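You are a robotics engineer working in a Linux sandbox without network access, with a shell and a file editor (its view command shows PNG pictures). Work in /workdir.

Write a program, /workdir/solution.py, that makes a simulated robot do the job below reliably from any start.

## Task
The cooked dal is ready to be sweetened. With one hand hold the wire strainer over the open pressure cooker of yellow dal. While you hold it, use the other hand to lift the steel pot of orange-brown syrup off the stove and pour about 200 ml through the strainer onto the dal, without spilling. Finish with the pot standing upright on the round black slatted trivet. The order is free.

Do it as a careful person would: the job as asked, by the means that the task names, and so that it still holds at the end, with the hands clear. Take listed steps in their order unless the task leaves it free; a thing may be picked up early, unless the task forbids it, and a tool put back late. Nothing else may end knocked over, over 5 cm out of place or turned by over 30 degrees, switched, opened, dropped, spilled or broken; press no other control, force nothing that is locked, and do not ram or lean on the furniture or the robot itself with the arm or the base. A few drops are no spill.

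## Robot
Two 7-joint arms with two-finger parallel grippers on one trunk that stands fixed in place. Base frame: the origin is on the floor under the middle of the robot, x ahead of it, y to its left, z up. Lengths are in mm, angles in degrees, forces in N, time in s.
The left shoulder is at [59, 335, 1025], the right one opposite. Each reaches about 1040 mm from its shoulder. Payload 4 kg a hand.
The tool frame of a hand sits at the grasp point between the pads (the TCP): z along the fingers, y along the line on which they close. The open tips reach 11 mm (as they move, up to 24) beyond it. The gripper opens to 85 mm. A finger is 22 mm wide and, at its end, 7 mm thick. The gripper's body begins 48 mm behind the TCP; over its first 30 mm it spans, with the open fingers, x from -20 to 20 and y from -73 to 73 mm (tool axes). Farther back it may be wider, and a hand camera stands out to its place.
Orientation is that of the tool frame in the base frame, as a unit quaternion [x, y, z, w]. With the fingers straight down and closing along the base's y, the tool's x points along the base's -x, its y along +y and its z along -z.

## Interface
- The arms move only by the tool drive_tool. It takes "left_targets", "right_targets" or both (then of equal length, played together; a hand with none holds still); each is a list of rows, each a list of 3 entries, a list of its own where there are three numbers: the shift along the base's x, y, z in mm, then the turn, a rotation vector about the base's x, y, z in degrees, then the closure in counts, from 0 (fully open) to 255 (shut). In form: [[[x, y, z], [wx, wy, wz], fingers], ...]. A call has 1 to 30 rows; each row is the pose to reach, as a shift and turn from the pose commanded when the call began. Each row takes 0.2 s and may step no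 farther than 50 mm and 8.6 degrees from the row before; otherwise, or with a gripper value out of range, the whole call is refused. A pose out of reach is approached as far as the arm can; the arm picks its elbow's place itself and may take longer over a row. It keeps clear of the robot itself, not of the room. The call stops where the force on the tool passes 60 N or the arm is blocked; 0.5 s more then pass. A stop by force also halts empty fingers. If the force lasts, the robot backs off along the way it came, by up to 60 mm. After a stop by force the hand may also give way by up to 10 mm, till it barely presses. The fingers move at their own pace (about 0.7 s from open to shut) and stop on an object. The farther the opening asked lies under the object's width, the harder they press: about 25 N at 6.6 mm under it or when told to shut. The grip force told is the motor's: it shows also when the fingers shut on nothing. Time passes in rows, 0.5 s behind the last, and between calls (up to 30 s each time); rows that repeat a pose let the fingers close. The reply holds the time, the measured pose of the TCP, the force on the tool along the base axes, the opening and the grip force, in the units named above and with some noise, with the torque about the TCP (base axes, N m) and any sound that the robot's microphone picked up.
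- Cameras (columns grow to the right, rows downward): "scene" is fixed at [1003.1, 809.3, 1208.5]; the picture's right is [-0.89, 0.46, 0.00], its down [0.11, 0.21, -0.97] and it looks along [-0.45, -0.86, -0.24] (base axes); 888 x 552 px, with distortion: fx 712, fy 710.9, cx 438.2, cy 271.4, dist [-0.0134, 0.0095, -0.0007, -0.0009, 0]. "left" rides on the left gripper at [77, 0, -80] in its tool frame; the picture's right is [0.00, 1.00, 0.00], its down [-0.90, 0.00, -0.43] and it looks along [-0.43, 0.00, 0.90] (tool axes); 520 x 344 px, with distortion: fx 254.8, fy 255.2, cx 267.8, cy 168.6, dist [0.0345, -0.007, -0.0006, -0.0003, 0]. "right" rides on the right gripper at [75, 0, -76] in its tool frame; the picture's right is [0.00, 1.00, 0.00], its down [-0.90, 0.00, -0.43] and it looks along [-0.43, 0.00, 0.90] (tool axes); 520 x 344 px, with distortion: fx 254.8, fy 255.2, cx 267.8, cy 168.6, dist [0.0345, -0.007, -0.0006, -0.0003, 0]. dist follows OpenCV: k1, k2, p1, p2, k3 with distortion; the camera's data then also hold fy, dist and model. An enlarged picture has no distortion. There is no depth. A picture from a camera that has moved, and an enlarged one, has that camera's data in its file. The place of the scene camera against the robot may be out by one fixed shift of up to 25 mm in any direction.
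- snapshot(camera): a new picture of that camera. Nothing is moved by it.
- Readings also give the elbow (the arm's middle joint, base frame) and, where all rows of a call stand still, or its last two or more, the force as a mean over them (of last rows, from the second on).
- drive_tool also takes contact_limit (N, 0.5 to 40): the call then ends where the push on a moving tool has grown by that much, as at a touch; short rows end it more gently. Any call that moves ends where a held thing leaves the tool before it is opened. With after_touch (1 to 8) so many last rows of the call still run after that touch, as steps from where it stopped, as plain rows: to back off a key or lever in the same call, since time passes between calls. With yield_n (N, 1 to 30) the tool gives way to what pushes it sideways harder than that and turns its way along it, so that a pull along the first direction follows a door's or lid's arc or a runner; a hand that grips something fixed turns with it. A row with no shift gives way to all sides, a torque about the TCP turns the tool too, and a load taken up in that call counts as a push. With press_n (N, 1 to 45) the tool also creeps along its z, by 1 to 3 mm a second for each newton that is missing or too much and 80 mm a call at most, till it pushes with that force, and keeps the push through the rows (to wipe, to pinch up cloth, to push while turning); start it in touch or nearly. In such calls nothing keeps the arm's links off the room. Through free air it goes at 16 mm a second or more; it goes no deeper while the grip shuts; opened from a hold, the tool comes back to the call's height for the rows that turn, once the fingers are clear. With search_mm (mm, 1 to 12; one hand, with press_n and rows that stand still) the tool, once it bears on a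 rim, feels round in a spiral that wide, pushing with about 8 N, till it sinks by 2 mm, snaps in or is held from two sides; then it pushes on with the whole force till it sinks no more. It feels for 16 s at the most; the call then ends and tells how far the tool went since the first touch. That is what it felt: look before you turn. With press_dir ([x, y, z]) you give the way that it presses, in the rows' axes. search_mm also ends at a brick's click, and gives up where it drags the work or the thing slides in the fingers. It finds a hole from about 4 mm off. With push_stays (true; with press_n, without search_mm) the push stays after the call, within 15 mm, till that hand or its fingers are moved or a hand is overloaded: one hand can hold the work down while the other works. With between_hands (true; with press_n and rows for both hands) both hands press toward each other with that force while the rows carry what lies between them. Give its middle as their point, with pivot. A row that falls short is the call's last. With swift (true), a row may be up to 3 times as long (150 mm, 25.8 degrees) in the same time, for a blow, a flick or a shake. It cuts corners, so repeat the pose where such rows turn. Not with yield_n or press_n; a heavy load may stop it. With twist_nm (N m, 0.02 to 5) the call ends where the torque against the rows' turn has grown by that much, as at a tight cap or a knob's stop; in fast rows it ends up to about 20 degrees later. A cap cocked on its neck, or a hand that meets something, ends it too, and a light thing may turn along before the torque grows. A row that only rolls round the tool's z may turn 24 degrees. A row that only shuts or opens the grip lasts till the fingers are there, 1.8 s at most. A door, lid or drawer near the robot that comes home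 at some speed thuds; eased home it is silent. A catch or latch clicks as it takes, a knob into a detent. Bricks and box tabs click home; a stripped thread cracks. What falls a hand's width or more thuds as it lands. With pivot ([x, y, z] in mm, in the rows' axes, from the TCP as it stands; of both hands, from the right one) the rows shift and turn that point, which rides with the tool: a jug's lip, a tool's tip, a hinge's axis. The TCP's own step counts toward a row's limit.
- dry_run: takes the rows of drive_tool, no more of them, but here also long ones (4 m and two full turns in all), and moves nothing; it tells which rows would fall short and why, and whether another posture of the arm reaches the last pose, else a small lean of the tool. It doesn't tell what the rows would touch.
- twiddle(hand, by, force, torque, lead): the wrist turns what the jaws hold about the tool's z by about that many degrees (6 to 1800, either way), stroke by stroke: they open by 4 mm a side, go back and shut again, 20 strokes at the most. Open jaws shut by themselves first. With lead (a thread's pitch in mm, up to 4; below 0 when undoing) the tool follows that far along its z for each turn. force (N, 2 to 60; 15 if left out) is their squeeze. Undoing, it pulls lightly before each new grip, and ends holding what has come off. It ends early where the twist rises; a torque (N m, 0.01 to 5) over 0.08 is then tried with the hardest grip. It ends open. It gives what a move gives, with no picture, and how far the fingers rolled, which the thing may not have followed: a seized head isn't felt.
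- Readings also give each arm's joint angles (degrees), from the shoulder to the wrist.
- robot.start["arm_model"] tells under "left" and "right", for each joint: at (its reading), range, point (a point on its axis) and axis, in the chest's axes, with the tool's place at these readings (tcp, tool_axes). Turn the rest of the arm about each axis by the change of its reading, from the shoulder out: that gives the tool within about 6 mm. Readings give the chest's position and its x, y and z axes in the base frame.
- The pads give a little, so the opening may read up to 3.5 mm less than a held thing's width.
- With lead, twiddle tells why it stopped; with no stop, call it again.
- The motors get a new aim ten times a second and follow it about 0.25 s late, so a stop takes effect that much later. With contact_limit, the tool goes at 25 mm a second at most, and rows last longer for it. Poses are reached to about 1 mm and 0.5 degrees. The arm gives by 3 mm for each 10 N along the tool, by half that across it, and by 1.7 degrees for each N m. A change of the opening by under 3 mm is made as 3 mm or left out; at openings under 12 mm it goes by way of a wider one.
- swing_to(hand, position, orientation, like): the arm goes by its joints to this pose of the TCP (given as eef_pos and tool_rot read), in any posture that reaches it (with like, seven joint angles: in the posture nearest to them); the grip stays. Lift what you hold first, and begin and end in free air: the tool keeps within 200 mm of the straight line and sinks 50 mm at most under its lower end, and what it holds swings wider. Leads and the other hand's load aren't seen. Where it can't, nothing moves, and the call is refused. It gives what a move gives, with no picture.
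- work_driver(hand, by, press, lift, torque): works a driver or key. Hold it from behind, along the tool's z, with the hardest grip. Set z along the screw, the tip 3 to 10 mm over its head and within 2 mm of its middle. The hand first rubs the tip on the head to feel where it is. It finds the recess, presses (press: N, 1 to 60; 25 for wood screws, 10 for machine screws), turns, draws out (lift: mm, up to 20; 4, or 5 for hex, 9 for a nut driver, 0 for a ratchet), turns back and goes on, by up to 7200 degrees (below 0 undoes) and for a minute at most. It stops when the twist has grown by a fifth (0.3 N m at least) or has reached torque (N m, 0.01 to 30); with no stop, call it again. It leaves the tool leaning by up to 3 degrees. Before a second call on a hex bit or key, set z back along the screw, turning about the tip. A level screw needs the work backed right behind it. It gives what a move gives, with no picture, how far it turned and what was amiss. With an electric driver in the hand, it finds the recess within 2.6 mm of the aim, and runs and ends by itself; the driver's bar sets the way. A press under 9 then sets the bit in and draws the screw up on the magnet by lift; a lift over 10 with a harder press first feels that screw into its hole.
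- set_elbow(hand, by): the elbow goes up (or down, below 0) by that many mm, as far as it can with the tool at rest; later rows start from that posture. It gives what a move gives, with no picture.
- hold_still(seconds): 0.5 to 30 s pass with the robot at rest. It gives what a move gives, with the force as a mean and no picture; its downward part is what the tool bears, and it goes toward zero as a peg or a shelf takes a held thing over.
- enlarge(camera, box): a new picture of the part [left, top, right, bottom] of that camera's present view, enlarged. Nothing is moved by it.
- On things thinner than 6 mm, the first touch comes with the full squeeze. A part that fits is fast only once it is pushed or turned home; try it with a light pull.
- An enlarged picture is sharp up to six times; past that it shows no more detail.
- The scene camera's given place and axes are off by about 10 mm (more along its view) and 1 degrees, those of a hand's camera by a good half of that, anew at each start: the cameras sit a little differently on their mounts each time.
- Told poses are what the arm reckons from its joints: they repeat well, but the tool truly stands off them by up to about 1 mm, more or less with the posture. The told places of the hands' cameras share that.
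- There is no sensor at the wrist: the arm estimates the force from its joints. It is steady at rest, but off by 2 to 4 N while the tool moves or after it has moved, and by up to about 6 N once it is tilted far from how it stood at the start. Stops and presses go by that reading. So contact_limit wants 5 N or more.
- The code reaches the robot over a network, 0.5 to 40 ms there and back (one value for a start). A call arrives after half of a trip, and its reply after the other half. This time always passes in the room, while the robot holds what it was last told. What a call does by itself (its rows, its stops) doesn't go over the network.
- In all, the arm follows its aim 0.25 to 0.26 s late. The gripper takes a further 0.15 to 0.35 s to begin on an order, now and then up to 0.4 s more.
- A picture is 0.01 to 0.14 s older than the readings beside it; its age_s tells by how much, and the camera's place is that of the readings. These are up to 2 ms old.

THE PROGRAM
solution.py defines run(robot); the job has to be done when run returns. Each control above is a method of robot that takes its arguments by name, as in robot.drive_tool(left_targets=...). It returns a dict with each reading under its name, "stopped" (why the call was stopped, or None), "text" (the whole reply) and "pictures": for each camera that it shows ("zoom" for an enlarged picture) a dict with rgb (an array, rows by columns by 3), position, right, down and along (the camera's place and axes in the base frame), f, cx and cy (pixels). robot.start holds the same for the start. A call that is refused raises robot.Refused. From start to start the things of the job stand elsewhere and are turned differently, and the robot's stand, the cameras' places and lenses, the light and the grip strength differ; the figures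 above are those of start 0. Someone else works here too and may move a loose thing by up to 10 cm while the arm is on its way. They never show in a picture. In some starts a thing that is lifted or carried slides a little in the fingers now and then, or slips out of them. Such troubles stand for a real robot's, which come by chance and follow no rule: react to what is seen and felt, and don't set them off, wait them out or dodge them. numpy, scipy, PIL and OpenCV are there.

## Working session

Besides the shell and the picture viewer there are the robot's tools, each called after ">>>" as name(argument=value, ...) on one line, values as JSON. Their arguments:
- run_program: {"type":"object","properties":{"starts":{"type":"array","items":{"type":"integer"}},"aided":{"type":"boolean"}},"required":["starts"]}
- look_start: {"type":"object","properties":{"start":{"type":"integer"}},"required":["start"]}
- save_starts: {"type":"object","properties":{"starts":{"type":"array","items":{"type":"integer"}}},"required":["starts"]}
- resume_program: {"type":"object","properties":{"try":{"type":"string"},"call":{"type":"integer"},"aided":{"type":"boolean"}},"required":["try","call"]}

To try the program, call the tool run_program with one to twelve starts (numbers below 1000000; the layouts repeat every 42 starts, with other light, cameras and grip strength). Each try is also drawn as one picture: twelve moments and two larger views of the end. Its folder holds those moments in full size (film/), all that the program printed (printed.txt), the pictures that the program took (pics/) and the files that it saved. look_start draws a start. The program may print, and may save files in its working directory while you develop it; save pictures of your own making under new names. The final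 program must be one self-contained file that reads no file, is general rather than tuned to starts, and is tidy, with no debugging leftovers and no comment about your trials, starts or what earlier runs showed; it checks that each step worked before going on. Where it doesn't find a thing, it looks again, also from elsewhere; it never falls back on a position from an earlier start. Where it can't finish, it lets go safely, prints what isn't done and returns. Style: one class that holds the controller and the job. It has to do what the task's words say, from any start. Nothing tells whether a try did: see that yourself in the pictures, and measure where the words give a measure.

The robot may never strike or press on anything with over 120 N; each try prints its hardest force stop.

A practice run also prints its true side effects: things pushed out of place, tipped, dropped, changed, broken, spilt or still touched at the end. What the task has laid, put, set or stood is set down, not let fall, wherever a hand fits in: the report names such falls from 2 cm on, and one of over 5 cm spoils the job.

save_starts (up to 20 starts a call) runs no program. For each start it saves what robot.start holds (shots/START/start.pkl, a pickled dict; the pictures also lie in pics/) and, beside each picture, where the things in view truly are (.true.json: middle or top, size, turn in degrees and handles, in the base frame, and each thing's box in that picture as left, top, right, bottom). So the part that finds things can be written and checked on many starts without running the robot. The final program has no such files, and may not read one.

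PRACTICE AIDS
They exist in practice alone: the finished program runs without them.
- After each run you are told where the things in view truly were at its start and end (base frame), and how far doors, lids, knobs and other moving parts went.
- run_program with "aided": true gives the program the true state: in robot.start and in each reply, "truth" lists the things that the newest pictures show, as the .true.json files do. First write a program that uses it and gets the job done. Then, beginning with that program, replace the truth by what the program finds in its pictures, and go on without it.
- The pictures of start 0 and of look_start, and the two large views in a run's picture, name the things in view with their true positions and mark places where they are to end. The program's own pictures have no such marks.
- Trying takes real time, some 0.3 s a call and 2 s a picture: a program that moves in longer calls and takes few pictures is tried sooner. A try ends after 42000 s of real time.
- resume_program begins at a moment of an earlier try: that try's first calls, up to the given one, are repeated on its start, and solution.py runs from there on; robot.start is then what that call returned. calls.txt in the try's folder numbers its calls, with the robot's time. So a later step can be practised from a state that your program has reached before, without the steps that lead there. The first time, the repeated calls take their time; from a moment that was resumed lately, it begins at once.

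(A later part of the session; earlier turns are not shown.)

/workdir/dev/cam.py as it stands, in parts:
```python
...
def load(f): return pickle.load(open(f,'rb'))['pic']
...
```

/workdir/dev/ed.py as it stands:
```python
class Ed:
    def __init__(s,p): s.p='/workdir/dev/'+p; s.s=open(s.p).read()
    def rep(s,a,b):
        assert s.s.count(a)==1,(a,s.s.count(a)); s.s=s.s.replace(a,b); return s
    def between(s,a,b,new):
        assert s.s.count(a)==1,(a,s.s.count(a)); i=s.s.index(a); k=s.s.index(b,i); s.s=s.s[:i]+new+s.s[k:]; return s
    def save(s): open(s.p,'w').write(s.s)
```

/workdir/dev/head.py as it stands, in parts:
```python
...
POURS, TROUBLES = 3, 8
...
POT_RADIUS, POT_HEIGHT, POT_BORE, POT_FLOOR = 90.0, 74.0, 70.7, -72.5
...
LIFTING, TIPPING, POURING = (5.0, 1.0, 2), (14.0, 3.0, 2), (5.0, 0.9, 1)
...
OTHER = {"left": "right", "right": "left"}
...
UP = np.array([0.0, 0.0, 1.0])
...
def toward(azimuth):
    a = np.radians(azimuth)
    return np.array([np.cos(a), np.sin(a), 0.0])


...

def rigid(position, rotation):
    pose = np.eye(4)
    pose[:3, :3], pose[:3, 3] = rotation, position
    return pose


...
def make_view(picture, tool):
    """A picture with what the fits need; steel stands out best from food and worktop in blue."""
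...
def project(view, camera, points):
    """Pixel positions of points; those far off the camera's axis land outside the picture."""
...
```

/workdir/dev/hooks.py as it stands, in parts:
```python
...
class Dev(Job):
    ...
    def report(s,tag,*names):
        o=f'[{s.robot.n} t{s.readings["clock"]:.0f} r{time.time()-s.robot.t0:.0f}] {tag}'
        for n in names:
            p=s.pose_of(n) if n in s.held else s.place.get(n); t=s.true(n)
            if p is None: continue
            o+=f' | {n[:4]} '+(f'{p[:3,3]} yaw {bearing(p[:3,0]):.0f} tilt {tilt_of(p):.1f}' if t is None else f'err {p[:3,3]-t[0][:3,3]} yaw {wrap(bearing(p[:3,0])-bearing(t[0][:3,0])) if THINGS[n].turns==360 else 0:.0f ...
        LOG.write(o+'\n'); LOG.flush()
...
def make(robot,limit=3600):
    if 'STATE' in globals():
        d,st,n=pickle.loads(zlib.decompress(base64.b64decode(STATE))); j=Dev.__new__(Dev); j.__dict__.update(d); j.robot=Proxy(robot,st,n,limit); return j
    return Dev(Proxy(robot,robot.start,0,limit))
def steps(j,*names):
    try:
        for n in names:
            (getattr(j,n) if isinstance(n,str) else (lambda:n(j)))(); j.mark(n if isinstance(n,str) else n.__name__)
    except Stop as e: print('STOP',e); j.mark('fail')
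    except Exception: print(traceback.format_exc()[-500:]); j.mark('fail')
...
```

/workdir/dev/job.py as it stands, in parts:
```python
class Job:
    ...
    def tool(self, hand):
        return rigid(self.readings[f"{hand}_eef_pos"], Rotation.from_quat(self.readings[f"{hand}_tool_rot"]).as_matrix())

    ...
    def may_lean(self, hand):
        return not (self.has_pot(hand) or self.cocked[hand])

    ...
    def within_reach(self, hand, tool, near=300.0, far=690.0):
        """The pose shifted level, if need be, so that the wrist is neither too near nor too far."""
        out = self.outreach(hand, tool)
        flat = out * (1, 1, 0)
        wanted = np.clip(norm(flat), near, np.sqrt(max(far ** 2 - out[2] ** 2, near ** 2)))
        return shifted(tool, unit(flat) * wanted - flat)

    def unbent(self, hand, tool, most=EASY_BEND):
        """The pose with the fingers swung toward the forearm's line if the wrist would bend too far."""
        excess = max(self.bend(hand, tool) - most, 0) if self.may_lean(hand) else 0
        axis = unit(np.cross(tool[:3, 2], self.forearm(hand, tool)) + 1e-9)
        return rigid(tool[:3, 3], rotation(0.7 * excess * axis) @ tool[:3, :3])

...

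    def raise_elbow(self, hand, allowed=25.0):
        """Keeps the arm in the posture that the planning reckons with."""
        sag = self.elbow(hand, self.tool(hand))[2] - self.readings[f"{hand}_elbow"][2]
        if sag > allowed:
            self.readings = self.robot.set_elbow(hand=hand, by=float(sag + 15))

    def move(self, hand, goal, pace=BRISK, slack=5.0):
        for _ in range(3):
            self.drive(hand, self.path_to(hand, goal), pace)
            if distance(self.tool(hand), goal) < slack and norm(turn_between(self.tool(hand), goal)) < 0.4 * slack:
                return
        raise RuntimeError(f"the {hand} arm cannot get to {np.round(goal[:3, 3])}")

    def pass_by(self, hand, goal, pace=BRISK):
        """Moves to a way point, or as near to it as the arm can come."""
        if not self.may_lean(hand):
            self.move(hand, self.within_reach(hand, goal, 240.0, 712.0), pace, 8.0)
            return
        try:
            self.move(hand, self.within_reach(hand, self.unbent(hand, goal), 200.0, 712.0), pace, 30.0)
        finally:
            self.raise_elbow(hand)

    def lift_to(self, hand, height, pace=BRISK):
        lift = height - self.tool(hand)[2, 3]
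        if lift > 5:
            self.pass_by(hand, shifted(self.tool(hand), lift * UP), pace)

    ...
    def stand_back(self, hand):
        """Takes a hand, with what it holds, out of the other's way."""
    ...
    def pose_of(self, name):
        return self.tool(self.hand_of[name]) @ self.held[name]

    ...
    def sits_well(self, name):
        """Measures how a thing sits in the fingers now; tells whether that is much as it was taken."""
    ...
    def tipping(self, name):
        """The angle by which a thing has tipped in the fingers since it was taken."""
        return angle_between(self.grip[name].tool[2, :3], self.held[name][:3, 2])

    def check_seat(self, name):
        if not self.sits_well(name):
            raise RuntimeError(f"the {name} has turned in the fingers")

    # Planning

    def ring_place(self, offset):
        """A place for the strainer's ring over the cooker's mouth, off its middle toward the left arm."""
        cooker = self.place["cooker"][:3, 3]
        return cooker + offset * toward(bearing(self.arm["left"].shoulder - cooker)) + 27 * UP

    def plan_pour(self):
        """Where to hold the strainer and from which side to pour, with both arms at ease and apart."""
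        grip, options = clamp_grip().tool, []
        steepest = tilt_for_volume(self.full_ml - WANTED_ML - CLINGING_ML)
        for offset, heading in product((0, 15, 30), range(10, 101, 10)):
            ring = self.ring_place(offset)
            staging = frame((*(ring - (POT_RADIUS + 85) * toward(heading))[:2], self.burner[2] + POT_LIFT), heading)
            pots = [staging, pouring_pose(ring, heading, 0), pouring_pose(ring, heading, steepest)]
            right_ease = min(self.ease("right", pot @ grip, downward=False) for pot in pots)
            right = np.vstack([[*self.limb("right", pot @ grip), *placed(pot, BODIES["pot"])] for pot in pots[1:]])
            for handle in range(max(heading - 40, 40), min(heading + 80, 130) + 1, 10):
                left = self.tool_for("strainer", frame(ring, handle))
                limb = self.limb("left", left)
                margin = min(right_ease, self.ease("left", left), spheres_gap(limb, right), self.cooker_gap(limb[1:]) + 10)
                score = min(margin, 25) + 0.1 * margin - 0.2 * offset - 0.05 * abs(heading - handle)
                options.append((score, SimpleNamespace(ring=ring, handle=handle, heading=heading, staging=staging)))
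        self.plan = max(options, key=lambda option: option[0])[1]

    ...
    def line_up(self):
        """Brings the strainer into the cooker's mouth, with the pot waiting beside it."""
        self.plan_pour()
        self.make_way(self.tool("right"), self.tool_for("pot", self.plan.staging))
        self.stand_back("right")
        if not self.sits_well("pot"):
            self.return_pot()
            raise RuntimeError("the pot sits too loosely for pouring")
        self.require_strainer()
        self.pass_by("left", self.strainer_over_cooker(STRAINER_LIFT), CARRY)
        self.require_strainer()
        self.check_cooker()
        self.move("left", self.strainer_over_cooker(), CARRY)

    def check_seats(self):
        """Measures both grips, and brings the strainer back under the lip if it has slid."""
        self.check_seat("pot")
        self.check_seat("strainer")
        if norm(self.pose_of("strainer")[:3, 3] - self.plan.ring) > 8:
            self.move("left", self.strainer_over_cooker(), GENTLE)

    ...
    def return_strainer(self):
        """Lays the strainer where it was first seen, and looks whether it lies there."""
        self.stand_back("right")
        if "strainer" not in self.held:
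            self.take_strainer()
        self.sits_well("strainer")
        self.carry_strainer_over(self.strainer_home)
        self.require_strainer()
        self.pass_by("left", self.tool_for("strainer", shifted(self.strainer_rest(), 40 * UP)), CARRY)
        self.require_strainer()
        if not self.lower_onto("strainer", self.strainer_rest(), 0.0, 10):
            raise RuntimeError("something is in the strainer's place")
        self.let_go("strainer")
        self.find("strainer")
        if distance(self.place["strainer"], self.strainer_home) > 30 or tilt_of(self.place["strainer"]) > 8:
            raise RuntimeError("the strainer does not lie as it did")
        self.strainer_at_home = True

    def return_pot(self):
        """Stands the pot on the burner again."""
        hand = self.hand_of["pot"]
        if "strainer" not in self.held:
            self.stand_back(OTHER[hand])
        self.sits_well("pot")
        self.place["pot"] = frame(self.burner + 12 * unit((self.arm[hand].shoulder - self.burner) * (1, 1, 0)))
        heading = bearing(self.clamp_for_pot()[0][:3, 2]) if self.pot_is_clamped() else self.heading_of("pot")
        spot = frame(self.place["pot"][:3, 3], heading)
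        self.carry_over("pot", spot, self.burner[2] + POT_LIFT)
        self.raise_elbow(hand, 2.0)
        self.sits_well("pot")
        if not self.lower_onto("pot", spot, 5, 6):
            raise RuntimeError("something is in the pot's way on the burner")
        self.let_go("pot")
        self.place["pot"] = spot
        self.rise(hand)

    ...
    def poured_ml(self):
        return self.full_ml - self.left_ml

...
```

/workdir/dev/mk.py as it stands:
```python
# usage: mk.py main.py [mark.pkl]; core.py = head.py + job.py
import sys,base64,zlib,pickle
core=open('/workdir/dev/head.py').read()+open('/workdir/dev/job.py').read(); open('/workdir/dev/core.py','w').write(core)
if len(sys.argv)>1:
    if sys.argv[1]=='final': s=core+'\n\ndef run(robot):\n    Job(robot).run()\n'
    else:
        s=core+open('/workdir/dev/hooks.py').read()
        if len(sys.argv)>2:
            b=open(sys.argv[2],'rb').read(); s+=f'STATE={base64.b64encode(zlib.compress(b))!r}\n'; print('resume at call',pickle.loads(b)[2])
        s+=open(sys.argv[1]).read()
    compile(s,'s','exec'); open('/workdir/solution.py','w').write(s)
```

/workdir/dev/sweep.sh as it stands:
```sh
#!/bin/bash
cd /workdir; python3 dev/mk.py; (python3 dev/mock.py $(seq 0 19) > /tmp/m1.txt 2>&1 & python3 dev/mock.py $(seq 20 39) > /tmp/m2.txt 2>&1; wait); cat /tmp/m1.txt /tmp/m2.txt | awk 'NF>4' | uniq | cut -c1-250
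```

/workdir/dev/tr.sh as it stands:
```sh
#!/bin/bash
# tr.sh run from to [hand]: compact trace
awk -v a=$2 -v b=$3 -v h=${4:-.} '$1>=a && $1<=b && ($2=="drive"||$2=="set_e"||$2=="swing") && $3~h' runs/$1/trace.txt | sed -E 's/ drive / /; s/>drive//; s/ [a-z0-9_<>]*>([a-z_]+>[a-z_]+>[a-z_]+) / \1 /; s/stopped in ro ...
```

```bash
cd /workdir && cat > /tmp/e.py <<'E'
import sys; sys.path.insert(0,'/workdir/dev')
from ed import Ed
e=Ed('job.py')
e.rep('''< 0.4 * slack:
                return
''','''< 0.4 * slack:
                return
            if self.may_lean(hand):
                self.raise_elbow(hand, 5.0)
''')
e.between('''        if not self.may_lean(hand):
            self.move(hand, self.within''','''    def lift_to''','''        if self.may_lean(hand):
            self.move(hand, self.within_reach(hand, self.unbent(hand, goal), 200.0, 712.0), pace, 30.0)
            self.raise_elbow(hand, 25.0)
        else:
            self.move(hand, self.within_reach(hand, goal, 240.0, 712.0), pace, 8.0)

''')
e.rep("def raise_elbow(self, hand, allowed=25.0):","def raise_elbow(self, hand, allowed):")
e.rep('''        if "strainer" not in self.held:
            self.stand_back(OTHER[hand])
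        self.sits_well("pot")''','''        self.stand_back(OTHER[hand])
        self.sits_well("pot")''')
e.rep('''            self.check_seat("pot")
            self.tilt_pot(steepest, POURING)''','''            self.sits_well("pot")
            self.tilt_pot(steepest, POURING)''')
e.between("    def check_seat(self, name):","    # Planning","")
e.rep('''        self.check_seat("pot")
        self.check_seat("strainer")
''','''        for name in ("pot", "strainer"):
            if not self.sits_well(name):
                raise RuntimeError(f"the {name} has turned in the fingers")
''')
e.rep("(POT_RADIUS + 85)","(POT_RADIUS + 90)")
e.save()
E
python3 /tmp/e.py; dev/sweep.sh; cat > dev/r10.py <<'E'
def peek(s,tag):
    for c in ('left','right','scene'):
        pic=s.robot.snapshot(camera=c)['pictures'][c]
        pickle.dump(dict(pic=pic,tool=s.tool(c) if c!='scene' else None,hand=c,mount=s.mount.get(c),truth=list(s.robot.truth.values()),pot=s.pose_of('pot') if 'pot' in s.held else None),open(f'p{s.robot.n:03d}_{c[0]}_{tag}.pkl','wb'))
    s.report(f'peek {tag} F{np.array(s.readings["right_force"])} L{np.array(s.readings["left_force"])}','pot','strainer')
_t=Dev.tilt_pot
def tilt_pot(s,end,pace):
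    _t(s,end,pace); peek(s,f'tilt{end:.0f}')
Dev.tilt_pot=tilt_pot
_w=Dev.wait
def wait(s,t):
    _w(s,t); peek(s,'wait')
Dev.wait=wait
_g=Dev.gauge
def gauge(s):
    try: _g(s)
    except RuntimeError as e:
        if not s.pours or 'level' not in str(e): raise
        s.report('NO LEVEL'); s.gauged=True
    if s.pours and s.poured_ml()<170: s.report('NO TOP-UP'); s.pours=POURS
Dev.gauge=gauge
def run(robot):
    j=make(robot,23000); steps(j,'run')
E
python3 dev/mk.py dev/r10.py; cp dev/job.py dev/job_v5.py; cp dev/head.py dev/head_v5.py
```

```text
6 194 l h60/60 survey/l:limJ7=4.0
9 211 r h70/80 set_pot_down/l:limJ6=2.9 -/l:limJ6=4.0
26 212 r h70/80 set_pot_down/l:limJ6=5.7 -/l:limJ6=5.6
28 216 l h70/110 pour/r:load=13.1
```

>>> run_program(starts=[0,81,50,13,11,34,3,60,9,28], aided=true)

```text
start 0: the program ran to its end; ended at 327 s after 186 calls; force stops 0; side effects: none; picture: runs/022_start0/film.png
truly, at the start (base frame, mm): wire strainer middle [507.0, 272.0, 824.0], turned -95.0 degrees; steel pot middle [919.0, 50.0, 982.0], turned -90.0 degrees; pressure cooker middle [585.0, -170.0, 858.0], turned 97.0 degrees; trivet middle [695.0, 188.0, 808.0], turned -85.0 degrees
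truly, at the end (base frame, mm): wire strainer middle [507.0, 272.0, 824.0], turned -96.0 degrees; steel pot middle [680.0, 196.0, 852.0], turned -108.0 degrees; pressure cooker middle [585.0, -170.0, 858.0], turned 97.0 degrees; trivet middle [695.0, 188.0, 808.0], turned -85.0 degrees; left burner knob middle [770.0, -10.0, 855.0], turned to 0.0 degrees (shut 0.0, open 170.0); rear burner knob middle [770.0, -175.0, 855.0], turned to 0.0 degrees (shut 0.0, open 170.0); burner head middle [919.0, 50.0, 918.0], turned -90.0 degrees; pan support middle [920.0, 48.0, 924.0], turned -90.0 degrees; pot tongs middle [864.0, 317.0, 805.0], turned -82.0 degrees; tongs arm middle [883.0, 305.0, 807.0], turned to 9.0 degrees (shut 0.0, open 32.0)
truly, parts that move: left burner knob turns from 0 (shut) to 170 (open) degrees: 0 at the start, 0 to 0 on the way, 0 at the end; rear burner knob turns from 0 (shut) to 170 (open) degrees: 0 at the start, 0 to 0 on the way, 0 at the end; right burner knob turns from 0 (shut) to 170 (open) degrees: 0 at the start, 0 to 0 on the way, 0 at the end; tongs arm turns from 0 (shut) to 32 (open) degrees: 9 at the start, 9 to 9 on the way, 9 at the end
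Trouble: the strainer slipped out of the fingers.
Poured about 198 ml.

start 81: the program ran to its end; ended at 386 s after 212 calls; force stops 0; side effects: none; picture: runs/022_start81/film.png
truly, at the start (base frame, mm): wire strainer middle [510.0, 132.0, 824.0], turned -90.0 degrees; steel pot middle [919.0, 50.0, 982.0], turned -90.0 degrees; pressure cooker middle [604.0, -305.0, 858.0], turned -89.0 degrees; trivet middle [681.0, 381.0, 808.0], turned -21.0 degrees
truly, at the end (base frame, mm): wire strainer middle [511.0, 134.0, 824.0], turned -90.0 degrees; steel pot middle [683.0, 380.0, 852.0], turned -90.0 degrees; pressure cooker middle [604.0, -305.0, 858.0], turned -89.0 degrees; trivet middle [681.0, 381.0, 808.0], turned -21.0 degrees; left burner knob middle [770.0, -10.0, 855.0], turned to 0.0 degrees (shut 0.0, open 170.0); rear burner knob middle [770.0, -175.0, 855.0], turned to 0.0 degrees (shut 0.0, open 170.0); burner head middle [919.0, 50.0, 918.0], turned -90.0 degrees; pan support middle [920.0, 48.0, 924.0], turned -90.0 degrees; right burner knob middle [770.0, -340.0, 855.0], turned to 0.0 degrees (shut 0.0, open 170.0); pot tongs middle [864.0, 317.0, 805.0], turned -82.0 degrees; tongs arm middle [883.0, 305.0, 807.0], turned to 9.0 degrees (shut 0.0, open 32.0); burner head middle [1025.0, -175.0, 918.0], turned -90.0 degrees; pan support middle [1025.0, -176.0, 924.0], turned -90.0 degrees
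truly, parts that move: left burner knob turns from 0 (shut) to 170 (open) degrees: 0 at the start, 0 to 0 on the way, 0 at the end; rear burner knob turns from 0 (shut) to 170 (open) degrees: 0 at the start, 0 to 0 on the way, 0 at the end; right burner knob turns from 0 (shut) to 170 (open) degrees: 0 at the start, 0 to 0 on the way, 0 at the end; tongs arm turns from 0 (shut) to 32 (open) degrees: 9 at the start, 9 to 9 on the way, 9 at the end
Trouble: the strainer is no longer where it was.
Trouble: the strainer has turned in the fingers.
Poured about 173 ml.

start 50: the program ran to its end; ended at 245 s after 155 calls; force stops 0; side effects: none; picture: runs/022_start50/film.png
truly, at the start (base frame, mm): wire strainer middle [483.0, 244.0, 824.0], turned 86.0 degrees; steel pot middle [919.0, -50.0, 982.0], turned -90.0 degrees; pressure cooker middle [596.0, -371.0, 858.0], turned -122.0 degrees; trivet middle [674.0, 290.0, 808.0], turned -89.0 degrees
truly, at the end (base frame, mm): wire strainer middle [482.0, 244.0, 824.0], turned 86.0 degrees; steel pot middle [674.0, 289.0, 852.0], turned -62.0 degrees; pressure cooker middle [596.0, -371.0, 858.0], turned -122.0 degrees; trivet middle [674.0, 290.0, 808.0], turned -89.0 degrees; serving spoon middle [601.0, 597.0, 810.0], turned -91.0 degrees; pot tongs middle [864.0, 217.0, 805.0], turned -82.0 degrees; tongs arm middle [883.0, 205.0, 807.0], turned to 9.0 degrees (shut 0.0, open 32.0); left burner knob middle [770.0, -110.0, 855.0], turned to 0.0 degrees (shut 0.0, open 170.0); burner head middle [919.0, -50.0, 918.0], turned -90.0 degrees; pan support middle [921.0, -53.0, 924.0], turned -90.0 degrees
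truly, parts that move: rear burner knob turns from 0 (shut) to 170 (open) degrees: 0 at the start, 0 to 0 on the way, 0 at the end; left burner knob turns from 0 (shut) to 170 (open) degrees: 0 at the start, 0 to 0 on the way, 0 at the end; right burner knob turns from 0 (shut) to 170 (open) degrees: 0 at the start, 0 to 0 on the way, 0 at the end; tongs arm turns from 0 (shut) to 32 (open) degrees: 9 at the start, 9 to 9 on the way, 9 at the end
Poured about 207 ml.

start 13: the program ran to its end; ended at 264 s after 159 calls; force stops 0; side effects: none; picture: runs/022_start13/film.png
truly, at the start (base frame, mm): wire strainer middle [525.0, 126.0, 824.0], turned -90.0 degrees; steel pot middle [919.0, 0.0, 982.0], turned -90.0 degrees; pressure cooker middle [539.0, -311.0, 858.0], turned -93.0 degrees; trivet middle [687.0, 322.0, 808.0], turned -86.0 degrees; left burner knob middle [770.0, -60.0, 855.0], turned to 0.0 degrees (shut 0.0, open 170.0); rear burner knob middle [770.0, -225.0, 855.0], turned to 0.0 degrees (shut 0.0, open 170.0)
truly, at the end (base frame, mm): wire strainer middle [526.0, 125.0, 824.0], turned -88.0 degrees; steel pot middle [691.0, 323.0, 852.0], turned -90.0 degrees; pressure cooker middle [539.0, -311.0, 858.0], turned -93.0 degrees; trivet middle [687.0, 322.0, 808.0], turned -86.0 degrees; left burner knob middle [770.0, -60.0, 855.0], turned to 0.0 degrees (shut 0.0, open 170.0); rear burner knob middle [770.0, -225.0, 855.0], turned to 0.0 degrees (shut 0.0, open 170.0); burner head middle [919.0, 0.0, 918.0], turned -90.0 degrees; pan support middle [920.0, -1.0, 924.0], turned -89.0 degrees; right burner knob middle [770.0, -390.0, 855.0], turned to 0.0 degrees (shut 0.0, open 170.0); pot tongs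 middle [864.0, 267.0, 805.0], turned -82.0 degrees; tongs arm middle [883.0, 255.0, 807.0], turned to 9.0 degrees (shut 0.0, open 32.0); burner head middle [1025.0, -225.0, 918.0], turned -90.0 degrees; pan support middle [1025.0, -226.0, 924.0], turned -90.0 degrees
truly, parts that move: left burner knob turns from 0 (shut) to 170 (open) degrees: 0 at the start, 0 to 0 on the way, 0 at the end; rear burner knob turns from 0 (shut) to 170 (open) degrees: 0 at the start, 0 to 0 on the way, 0 at the end; right burner knob turns from 0 (shut) to 170 (open) degrees: 0 at the start, 0 to 0 on the way, 0 at the end; tongs arm turns from 0 (shut) to 32 (open) degrees: 9 at the start, 9 to 9 on the way, 9 at the end
Poured about 226 ml.

start 11: the program ran to its end; ended at 245 s after 157 calls; force stops 0; side effects: none; picture: runs/022_start11/film.png
truly, at the start (base frame, mm): wire strainer middle [437.0, 214.0, 824.0], turned 80.0 degrees; steel pot middle [869.0, 0.0, 982.0], turned -90.0 degrees; pressure cooker middle [614.0, -209.0, 858.0], turned -84.0 degrees; trivet middle [635.0, 271.0, 808.0], turned -79.0 degrees
truly, at the end (base frame, mm): wire strainer middle [434.0, 213.0, 824.0], turned 81.0 degrees; steel pot middle [638.0, 270.0, 852.0], turned -63.0 degrees; pressure cooker middle [614.0, -209.0, 858.0], turned -84.0 degrees; trivet middle [635.0, 271.0, 808.0], turned -79.0 degrees; serving spoon middle [551.0, 647.0, 810.0], turned -91.0 degrees; left burner knob middle [720.0, -60.0, 855.0], turned to 0.0 degrees (shut 0.0, open 170.0); pot tongs middle [814.0, 267.0, 805.0], turned -82.0 degrees; burner head middle [869.0, 0.0, 918.0], turned -90.0 degrees; pan support middle [871.0, -3.0, 924.0], turned -90.0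 degrees; tongs arm middle [833.0, 255.0, 807.0], turned to 9.0 degrees (shut 0.0, open 32.0)
truly, parts that move: rear burner knob turns from 0 (shut) to 170 (open) degrees: 0 at the start, 0 to 0 on the way, 0 at the end; right burner knob turns from 0 (shut) to 170 (open) degrees: 0 at the start, 0 to 0 on the way, 0 at the end; left burner knob turns from 0 (shut) to 170 (open) degrees: 0 at the start, 0 to 0 on the way, 0 at the end; tongs arm turns from 0 (shut) to 32 (open) degrees: 9 at the start, 9 to 9 on the way, 9 at the end
Poured about 198 ml.

start 34: the program ran to its end; ended at 598 s after 293 calls; force stops 0; side effects: strainer tipped; strainer on the floor; spilled 315 ml or g; strainer was pushed out of place; syrup pot was dropped, not set down; strainer was dropped, not set down; picture: runs/022_start34/film.png
truly, at the start (base frame, mm): wire strainer middle [484.0, 20.0, 824.0], turned 135.0 degrees; steel pot middle [869.0, 0.0, 982.0], turned -90.0 degrees; pressure cooker middle [560.0, -377.0, 858.0], turned -86.0 degrees; trivet middle [635.0, 302.0, 808.0], turned -155.0 degrees
truly, at the end (base frame, mm): wire strainer middle [137.0, 490.0, 24.0], turned -127.0 degrees; steel pot middle [638.0, -137.0, 849.0], turned -119.0 degrees; pressure cooker middle [558.0, -378.0, 858.0], turned -85.0 degrees; trivet middle [635.0, 302.0, 808.0], turned -155.0 degrees; left burner knob middle [720.0, -60.0, 855.0], turned to 0.0 degrees (shut 0.0, open 170.0); rear burner knob middle [720.0, -225.0, 855.0], turned to 0.0 degrees (shut 0.0, open 170.0); burner head middle [869.0, 0.0, 918.0], turned -90.0 degrees; pan support middle [870.0, -4.0, 924.0], turned -93.0 degrees
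truly, parts that move: rear burner knob turns from 0 (shut) to 170 (open) degrees: 0 at the start, 0 to 0 on the way, 0 at the end; right burner knob turns from 0 (shut) to 170 (open) degrees: 0 at the start, 0 to 0 on the way, 0 at the end; left burner knob turns from 0 (shut) to 170 (open) degrees: 0 at the start, 0 to 0 on the way, 0 at the end; tongs arm turns from 0 (shut) to 32 (open) degrees: 9 at the start, 9 to 9 on the way, 9 at the end; right vessel cupboard door turns from 0 (shut) to 108 (open) degrees: 0 at the start, 0 to 0 on the way, 0 at the end
Trouble: the strainer was not between the fingers.
Trouble: the pot slipped out of the fingers.
Trouble: the right arm cannot get to [ 500. -142.  835.].
Trouble: the right arm cannot get to [ 505. -143.  835.].
Trouble: the strainer has turned in the fingers.
Trouble: the strainer slipped out of the fingers.
Trouble: the strainer did not follow the fingers.
Trouble: the strainer slipped out of the fingers.
Trouble: cannot find the strainer.
Trouble: cannot find the strainer.
Trouble: the pot is no longer where it was.
Trouble: the pot is no longer where it was.
Trouble: the pot is no longer where it was.
Trouble: the pot is no longer where it was.
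Trouble: the pot is no longer where it was.
Trouble: the pot is no longer where it was.
Trouble: the pot is no longer where it was.
Trouble: the pot is no longer where it was.
Poured about 0 ml.
Not done: pouring the syrup.
Not done: putting the strainer back.
Not done: standing the pot on the trivet.

start 3: the program ran to its end; ended at 368 s after 220 calls; force stops 0; side effects: none; picture: runs/022_start3/film.png
truly, at the start (base frame, mm): wire strainer middle [478.0, 280.0, 824.0], turned 4.0 degrees; steel pot middle [819.0, -50.0, 982.0], turned -90.0 degrees; pressure cooker middle [463.0, -452.0, 858.0], turned -92.0 degrees; trivet middle [588.0, 87.0, 808.0], turned -2.0 degrees; rear burner knob middle [670.0, -275.0, 855.0], turned to 0.0 degrees (shut 0.0, open 170.0); left burner knob middle [670.0, -110.0, 855.0], turned to 0.0 degrees (shut 0.0, open 170.0)
truly, at the end (base frame, mm): wire strainer middle [480.0, 281.0, 824.0], turned 5.0 degrees; steel pot middle [572.0, 87.0, 852.0], turned -92.0 degrees; pressure cooker middle [463.0, -452.0, 858.0], turned -92.0 degrees; trivet middle [588.0, 87.0, 808.0], turned -2.0 degrees; left burner knob middle [670.0, -110.0, 855.0], turned to 0.0 degrees (shut 0.0, open 170.0); burner head middle [819.0, -50.0, 918.0], turned -90.0 degrees; pan support middle [821.0, -52.0, 924.0], turned -90.0 degrees; serving spoon middle [501.0, 597.0, 810.0], turned -91.0 degrees; pot tongs middle [764.0, 217.0, 805.0], turned -82.0 degrees; small steel bowl middle [810.0, 455.0, 819.0], turned -90.0 degrees; tongs arm middle [783.0, 205.0, 807.0], turned to 9.0 degrees (shut 0.0, open 32.0)
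truly, parts that move: rear burner knob turns from 0 (shut) to 170 (open) degrees: 0 at the start, 0 to 0 on the way, 0 at the end; left burner knob turns from 0 (shut) to 170 (open) degrees: 0 at the start, 0 to 0 on the way, 0 at the end; right burner knob turns from 0 (shut) to 170 (open) degrees: 0 at the start, 0 to 0 on the way, 0 at the end; tongs arm turns from 0 (shut) to 32 (open) degrees: 9 at the start, 9 to 9 on the way, 9 at the end
Trouble: the strainer slipped out of the fingers.
Trouble: the strainer has turned in the fingers.
Poured about 217 ml.

start 60: the program ran to its end; ended at 347 s after 213 calls; force stops 0; side effects: none; picture: runs/022_start60/film.png
truly, at the start (base frame, mm): wire strainer middle [460.0, 82.0, 824.0], turned -90.0 degrees; steel pot middle [869.0, 0.0, 982.0], turned -90.0 degrees; pressure cooker middle [601.0, -313.0, 858.0], turned -76.0 degrees; trivet middle [632.0, 264.0, 808.0], turned -3.0 degrees; rear burner knob middle [720.0, -225.0, 855.0], turned to 0.0 degrees (shut 0.0, open 170.0); left burner knob middle [720.0, -60.0, 855.0], turned to 0.0 degrees (shut 0.0, open 170.0)
truly, at the end (base frame, mm): wire strainer middle [460.0, 81.0, 824.0], turned -91.0 degrees; steel pot middle [634.0, 262.0, 852.0], turned -66.0 degrees; pressure cooker middle [601.0, -313.0, 858.0], turned -76.0 degrees; trivet middle [632.0, 264.0, 808.0], turned -3.0 degrees; serving spoon middle [551.0, 647.0, 810.0], turned -91.0 degrees; burner head middle [869.0, 0.0, 918.0], turned -90.0 degrees; pot tongs middle [814.0, 267.0, 805.0], turned -82.0 degrees; pan support middle [870.0, -2.0, 924.0], turned -90.0 degrees; tongs arm middle [833.0, 255.0, 807.0], turned to 9.0 degrees (shut 0.0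, open 32.0)
truly, parts that move: rear burner knob turns from 0 (shut) to 170 (open) degrees: 0 at the start, 0 to 0 on the way, 0 at the end; left burner knob turns from 0 (shut) to 170 (open) degrees: 0 at the start, 0 to 0 on the way, 0 at the end; right burner knob turns from 0 (shut) to 170 (open) degrees: 0 at the start, 0 to 0 on the way, 0 at the end; tongs arm turns from 0 (shut) to 32 (open) degrees: 9 at the start, 9 to 9 on the way, 9 at the end
Trouble: the strainer was not between the fingers.
Trouble: the strainer does not lie as it did.
Poured about 195 ml.

start 9: the program ran to its end; ended at 262 s after 157 calls; force stops 0; side effects: none; picture: runs/022_start9/film.png
truly, at the start (base frame, mm): wire strainer middle [460.0, 82.0, 824.0], turned -90.0 degrees; steel pot middle [869.0, 0.0, 982.0], turned -90.0 degrees; pressure cooker middle [550.0, -214.0, 858.0], turned -90.0 degrees; trivet middle [511.0, 342.0, 808.0], turned -50.0 degrees
truly, at the end (base frame, mm): wire strainer middle [461.0, 83.0, 824.0], turned -90.0 degrees; steel pot middle [513.0, 341.0, 852.0], turned -66.0 degrees; pressure cooker middle [550.0, -214.0, 858.0], turned -90.0 degrees; trivet middle [511.0, 342.0, 808.0], turned -50.0 degrees; serving spoon middle [551.0, 647.0, 810.0], turned -91.0 degrees; pot tongs middle [814.0, 267.0, 805.0], turned -82.0 degrees
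truly, parts that move: rear burner knob turns from 0 (shut) to 170 (open) degrees: 0 at the start, 0 to 0 on the way, 0 at the end; right burner knob turns from 0 (shut) to 170 (open) degrees: 0 at the start, 0 to 0 on the way, 0 at the end; left burner knob turns from 0 (shut) to 170 (open) degrees: 0 at the start, 0 to 0 on the way, 0 at the end; tongs arm turns from 0 (shut) to 32 (open) degrees: 9 at the start, 9 to 9 on the way, 9 at the end
Poured about 195 ml.

start 28: the program ran to its end; ended at 261 s after 157 calls; force stops 0; side effects: none; picture: runs/022_start28/film.png
truly, at the start (base frame, mm): wire strainer middle [510.0, 82.0, 824.0], turned -90.0 degrees; steel pot middle [919.0, 0.0, 982.0], turned -90.0 degrees; pressure cooker middle [600.0, -214.0, 858.0], turned -90.0 degrees; trivet middle [676.0, 214.0, 808.0], turned -177.0 degrees
truly, at the end (base frame, mm): wire strainer middle [512.0, 74.0, 824.0], turned -88.0 degrees; steel pot middle [677.0, 214.0, 852.0], turned -86.0 degrees; pressure cooker middle [600.0, -214.0, 858.0], turned -90.0 degrees; trivet middle [676.0, 214.0, 808.0], turned -177.0 degrees; serving spoon middle [601.0, 647.0, 810.0], turned -91.0 degrees; left burner knob middle [770.0, -60.0, 855.0], turned to 0.0 degrees (shut 0.0, open 170.0); burner head middle [919.0, 0.0, 918.0], turned -90.0 degrees; pan support middle [921.0, -2.0, 924.0], turned -90.0 degrees; pot tongs middle [864.0, 267.0, 805.0], turned -82.0 degrees; tongs arm middle [883.0, 255.0, 807.0], turned to 9.0 degrees (shut 0.0, open 32.0); small steel bowl middle [910.0, 505.0, 819.0], turned -90.0 degrees; steel plate middle [820.0, 735.0, 810.0], turned -90.0 degrees
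truly, parts that move: rear burner knob turns from 0 (shut) to 170 (open) degrees: 0 at the start, 0 to 0 on the way, 0 at the end; left burner knob turns from 0 (shut) to 170 (open) degrees: 0 at the start, 0 to 0 on the way, 0 at the end; right burner knob turns from 0 (shut) to 170 (open) degrees: 0 at the start, 0 to 0 on the way, 0 at the end; tongs arm turns from 0 (shut) to 32 (open) degrees: 9 at the start, 9 to 9 on the way, 9 at the end
Poured about 185 ml.
```

```bash
cd /workdir; python3 dev/mk.py final; cp solution.py dev/solution_v5.py; grep -v MARK runs/022_start34/log.txt | cut -c1-200 | sed -n '12,26p'; grep -n "clamp_pot>take>move" runs/022_start34/trace.txt | head -1 | cut -c1-20; dev/tr.sh 022_start34 66 86 r | cut -c1-150; for n in 0 81 50 13 11 34 3 60 9 28; do tail -1 runs/022_start$n/log.txt; done | tr '\n' ' '
```

```text
[60 t111 r172] still True 0.90 | stra err [ -3.2   4.  -19.9] yaw -1 tilt 14.1/14
[63 t114 r183] seat True q0.98 tip0.4 off0.2 d0.7mm [-0.2 -0.4] w13.7 g20 | stra err [ -4.7   4.8 -20.7] yaw -1 tilt 13.7/14
[64 t122 r193] plan heading 40 handle 100
[70 t147 r233] seat True q0.97 tip7.6 off0.3 d10.1mm [-0.1 -7.2] w14.1 g20 | stra err [  1.2  -1.3 -25.6] yaw -0 tilt 7.1/7
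[73 t151 r241] still True 0.94 | pot err [-2.4  0.  -0.5] yaw 0 tilt 0.0/0
[76 t155 r247] still True 0.82 | pot err [-1.7 -0.3 -1. ] yaw 0 tilt 0.0/0
[79 t160 r259] seat True q0.74 tip0.9 off0.8 d0.7mm [-0.3 -0.8] w71.8 g19 | pot err [-2.   0.8 -0.3] yaw 0 tilt 0.7/0
[79 t160 r259] plan heading 40 handle 90
[83 t170 r567] seat False q-0.10 tip0.9 off0.8 d0.0mm [-0.  0.] w83.6 g19 | pot err [-5.5 -3.4 -9.2] yaw 0 tilt 0.3/24
[85 t172 r703] seat False q-0.16 tip0.9 off0.8 d0.0mm [-0.  0.] w83.6 g19 | pot err [-6.3 -4.1 -8.7] yaw 0 tilt 0.1/24
[86 t176 r950] TROUBLE f>line_up>f>return_pot>carry_over>travel>pass_by>move>drive>check_loads the pot slipped out of the fingers
[92 t192 r1597] find | pot err [  0.8   6.3 -40.7] yaw 0 tilt 0.0/14
[94 t203 r1976] plan heading 40 handle 90
[96 t206 r2119] seat True q0.88 tip7.6 off0.3 d0.1mm [ 0. -0.] w14.1 g20 | stra err [ 0.8  1.3 -2.7] yaw -0 tilt 0.2/1
[100 t213 r2354] TROUBLE f>clamp_pot>take>move the right arm cannot get to [ 500. -142.  835.]
72:72 drive r f>clam
71 r take>pm n9 t149 real3 p[745 -13 1088] q[31 41 -9 100 -38 -58 118] w85 g0 F[-0 1 0] 
72 r clamp_pot>take>move n8 t151 real4 p[744 -14 984] q[31 54 -8 102 -32 -70 109] w85 g0 F[-1 1 0] 
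74 r clamp_pot>take>move n3 t152 real1 p[762 -11 982] q[31 55 -8 98 -32 -67 110] w85 g0 F[-0 1 -0] 
75 r clamp_pot>take>feel_toward n6 t154 real3 p[807 -5 980] q[29 58 -7 89 -32 -61 112] w85 g0 F[-1 3 -1. ] 
77 r clamp_pot>take>set_fingers n4 t157 real4 p[806 -5 980] q[29 57 -7 89 -32 -60 113] w71 g18 F[-2 1 0] 
78 r f>clamp_pot>lift_off n6 t159 real5 p[806 -5 1005] q[29 55 -7 89 -33 -59 114] w71 g19 F[0. 1 -10] 
81 r carry_over>pm n4 t163 real2 p[806 -5 1029] q[29 52 -7 89 -34 -56 116] w71 g19 F[1 0 -8] 
82 r travel>pm n29 t169 real292 p[370 -470 1031] q[-68 39 14 126 117 -102 80] w83 g19 F[-0 2 -9] 
86 r travel>pm n29 t176 real246 p[602 -301 1031] q[-27 38 -6 137 48 -81 88] w2 g1 F[-0 2 0] ST 14 (right hand): the held thing left the tool
[186 t327 r14286] MARK run [212 t386 r13597] MARK run [155 t245 r12194] MARK run [159 t264 r13699] MARK run [157 t245 r12929] MARK run [293 t598 r16094] MARK run [220 t368 r17210] MARK run [213 t347 r16875] MARK run [157 t262 r13236] MARK run [157 t261 r13605] MARK run 
```

```bash
cd /workdir && for n in 0 81 50 13 11 3 60 9 28; do echo -n "$n: "; grep -E "gauge|peek" runs/022_start$n/log.txt | sed -E 's/^\[[0-9]+ t([0-9]+) r([0-9]+)\] peek ([a-z0-9]+) F\[ *([-0-9.]+) +([-0-9.]+) +([-0-9.]+) *\].* \| pot err [^|]* tilt ([0-9.\/]+) \| stra.* tilt ([0-9.\/]+)/\3:\7 Fz\6/; s/^\[[^]]*\] //' | tr '\n' ';'; echo; done; cat dev/pp.py | head -30
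```

```text
0: gauge 485;tilt26:25.7/25 Fz-7.1;tilt38:38.1/37 Fz-4.9;tilt41:40.5/40 Fz-3.6;wait:40.5/40 Fz-3.3;tilt0:0.4/0 Fz-1.6;wait:0.3/0 Fz-1.7;gauge 287;
81: gauge 498;tilt26:25.7/24 Fz-9.8;tilt37:36.7/35 Fz-9.9;tilt40:39.9/39 Fz-8.3;wait:39.8/39 Fz-7.5;tilt0:0.2/2 Fz-4.9;wait:0.2/2 Fz-4.8;gauge 325;
50: gauge 485;tilt26:25.8/25 Fz-7.7;tilt38:37.7/37 Fz-7.3;tilt41:40.9/40 Fz-6.7;wait:40.7/40 Fz-6.1;tilt0:0.3/0 Fz-5.2;wait:0.5/0 Fz-5.;gauge 278;
13: gauge 494;tilt26:25.6/27 Fz-7.3;tilt37:37.2/38 Fz-5.7;tilt40:40.1/41 Fz-5.;wait:40.0/41 Fz-4.6;tilt0:0.2/0 Fz-1.6;wait:0.1/0 Fz-1.6;gauge 268;
11: gauge 498;tilt26:25.5/25 Fz-9.5;tilt37:36.8/37 Fz-6.7;tilt40:39.9/40 Fz-6.6;wait:39.9/40 Fz-6.2;tilt0:0.3/2 Fz-5.9;wait:0.2/2 Fz-6.1;gauge 300;
3: gauge 482;tilt26:26.3/26 Fz-7.8;tilt38:38.2/38 Fz-6.8;tilt41:41.0/41 Fz-5.5;wait:40.8/41 Fz-6.2;tilt0:0.2/0 Fz-6.1;wait:0.2/0 Fz-6.1;gauge 265;
60: gauge 491;tilt26:25.9/20 Fz-10.1;tilt37:36.9/36 Fz-6.7;tilt40:40.5/40 Fz-7.2;wait:40.5/40 Fz-6.4;tilt0:0.1/1 Fz-7.5;wait:0.0/1 Fz-7.7;gauge 297;
9: gauge 494;tilt26:25.7/25 Fz-4.7;tilt37:37.2/37 Fz-3.9;tilt40:39.9/40 Fz-4.;wait:39.7/40 Fz-3.6;tilt0:0.2/0 Fz1.;wait:0.2/0 Fz0.8;gauge 300;
28: gauge 494;tilt26:25.6/25 Fz-8.;tilt37:37.1/36 Fz-7.5;tilt40:39.9/39 Fz-5.4;wait:40.0/39 Fz-4.9;tilt0:0.3/1 Fz-5.;wait:0.3/1 Fz-4.9;gauge 309;
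import sys,glob,pickle,cv2,numpy as np
ims=[]
for pat in sys.argv[1:]:
    for f in sorted(glob.glob('runs/'+pat)):
        d=pickle.load(open(f,'rb')); im=np.asarray(d['pic']['rgb']); im=cv2.resize(im,(660,int(660*im.shape[0]/im.shape[1])),interpolation=cv2.INTER_CUBIC)
        c=np.zeros((440,660,3),np.uint8); c[:min(440,im.shape[0])]=im[:440]; cv2.putText(c,f.split('/',1)[1],(4,14),0,.5,(255,255,0),1); ims.append(c)
n=2 if len(ims)<=6 else 3
while len(ims)%n: ims.append(ims[0]*0)
cv2.imwrite('dev/o.png',np.vstack([np.hstack(ims[i:i+n]) for i in range(0,len(ims),n)])[...,::-1])
```

```bash
cd /workdir && python3 dev/pp.py '022_start50/p*_l_tilt38.pkl' '022_start50/p*_s_tilt38.pkl' '022_start81/p*_l_tilt40.pkl' '022_start81/p*_s_tilt40.pkl'
```

```text
(no output)
```

View /workdir/dev/o.png

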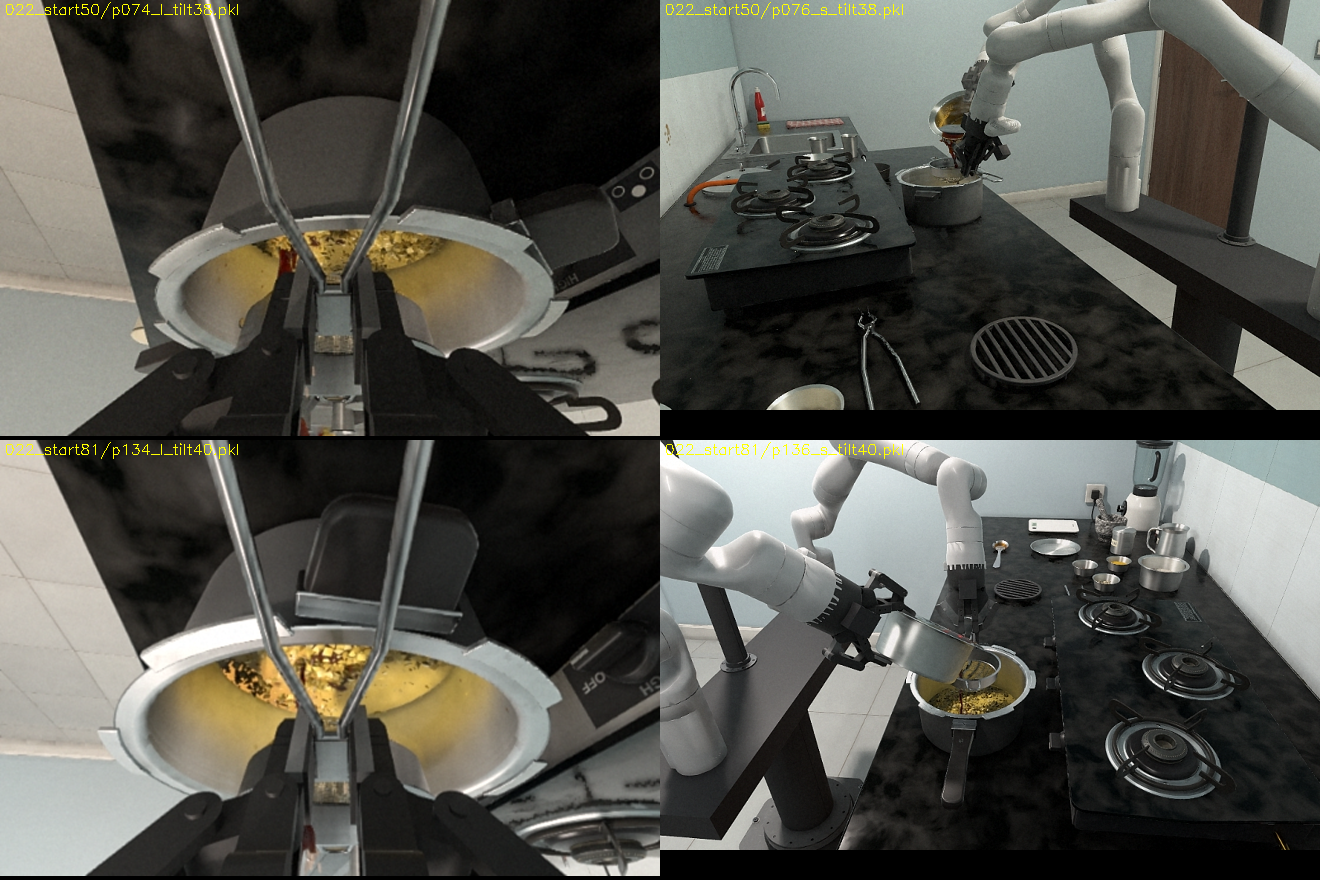

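```bash
cd /workdir && cat > dev/pz.py <<'E'
import sys,glob,pickle
exec(open('/workdir/dev/head.py').read())
ims=[]
for pat in sys.argv[1:]:
    for f in sorted(glob.glob('runs/'+pat)):
        d=pickle.load(open(f,'rb')); p=d['pic']; v=make_view(p,None); cam=rigid(p['position'],np.column_stack([p['right'],p['down'],p['along']]))
        t=[x for x in d['truth'] if x['name']=='pressure cooker'][0]; c=np.array(t['centre'])-64*toward(t['yaw']); c[2]=950
        u=project(v,cam,c); h=115*p['f']/norm(c-cam[:3,3]); S=330; M=np.array([[2*h/S,0,u[0]-h],[0,2*h/S,u[1]-h]])
        im=cv2.warpAffine(v.rgb,M,(S,S),flags=cv2.INTER_CUBIC|cv2.WARP_INVERSE_MAP); cv2.putText(im,f.split('start')[1][:-4],(4,14),0,.45,(0,255,255),1); ims.append(im)
n=4
while len(ims)%n: ims.append(ims[0]*0)
cv2.imwrite('dev/o.png',np.vstack([np.hstack(ims[i:i+n]) for i in range(0,len(ims),n)])[...,::-1])
E
python3 dev/pz.py '022_start*/p*_s_tilt3*.pkl' '022_start81/p*_s_tilt4*.pkl' '022_start81/p*_s_wait.pkl'
```

```text
(no output)
```

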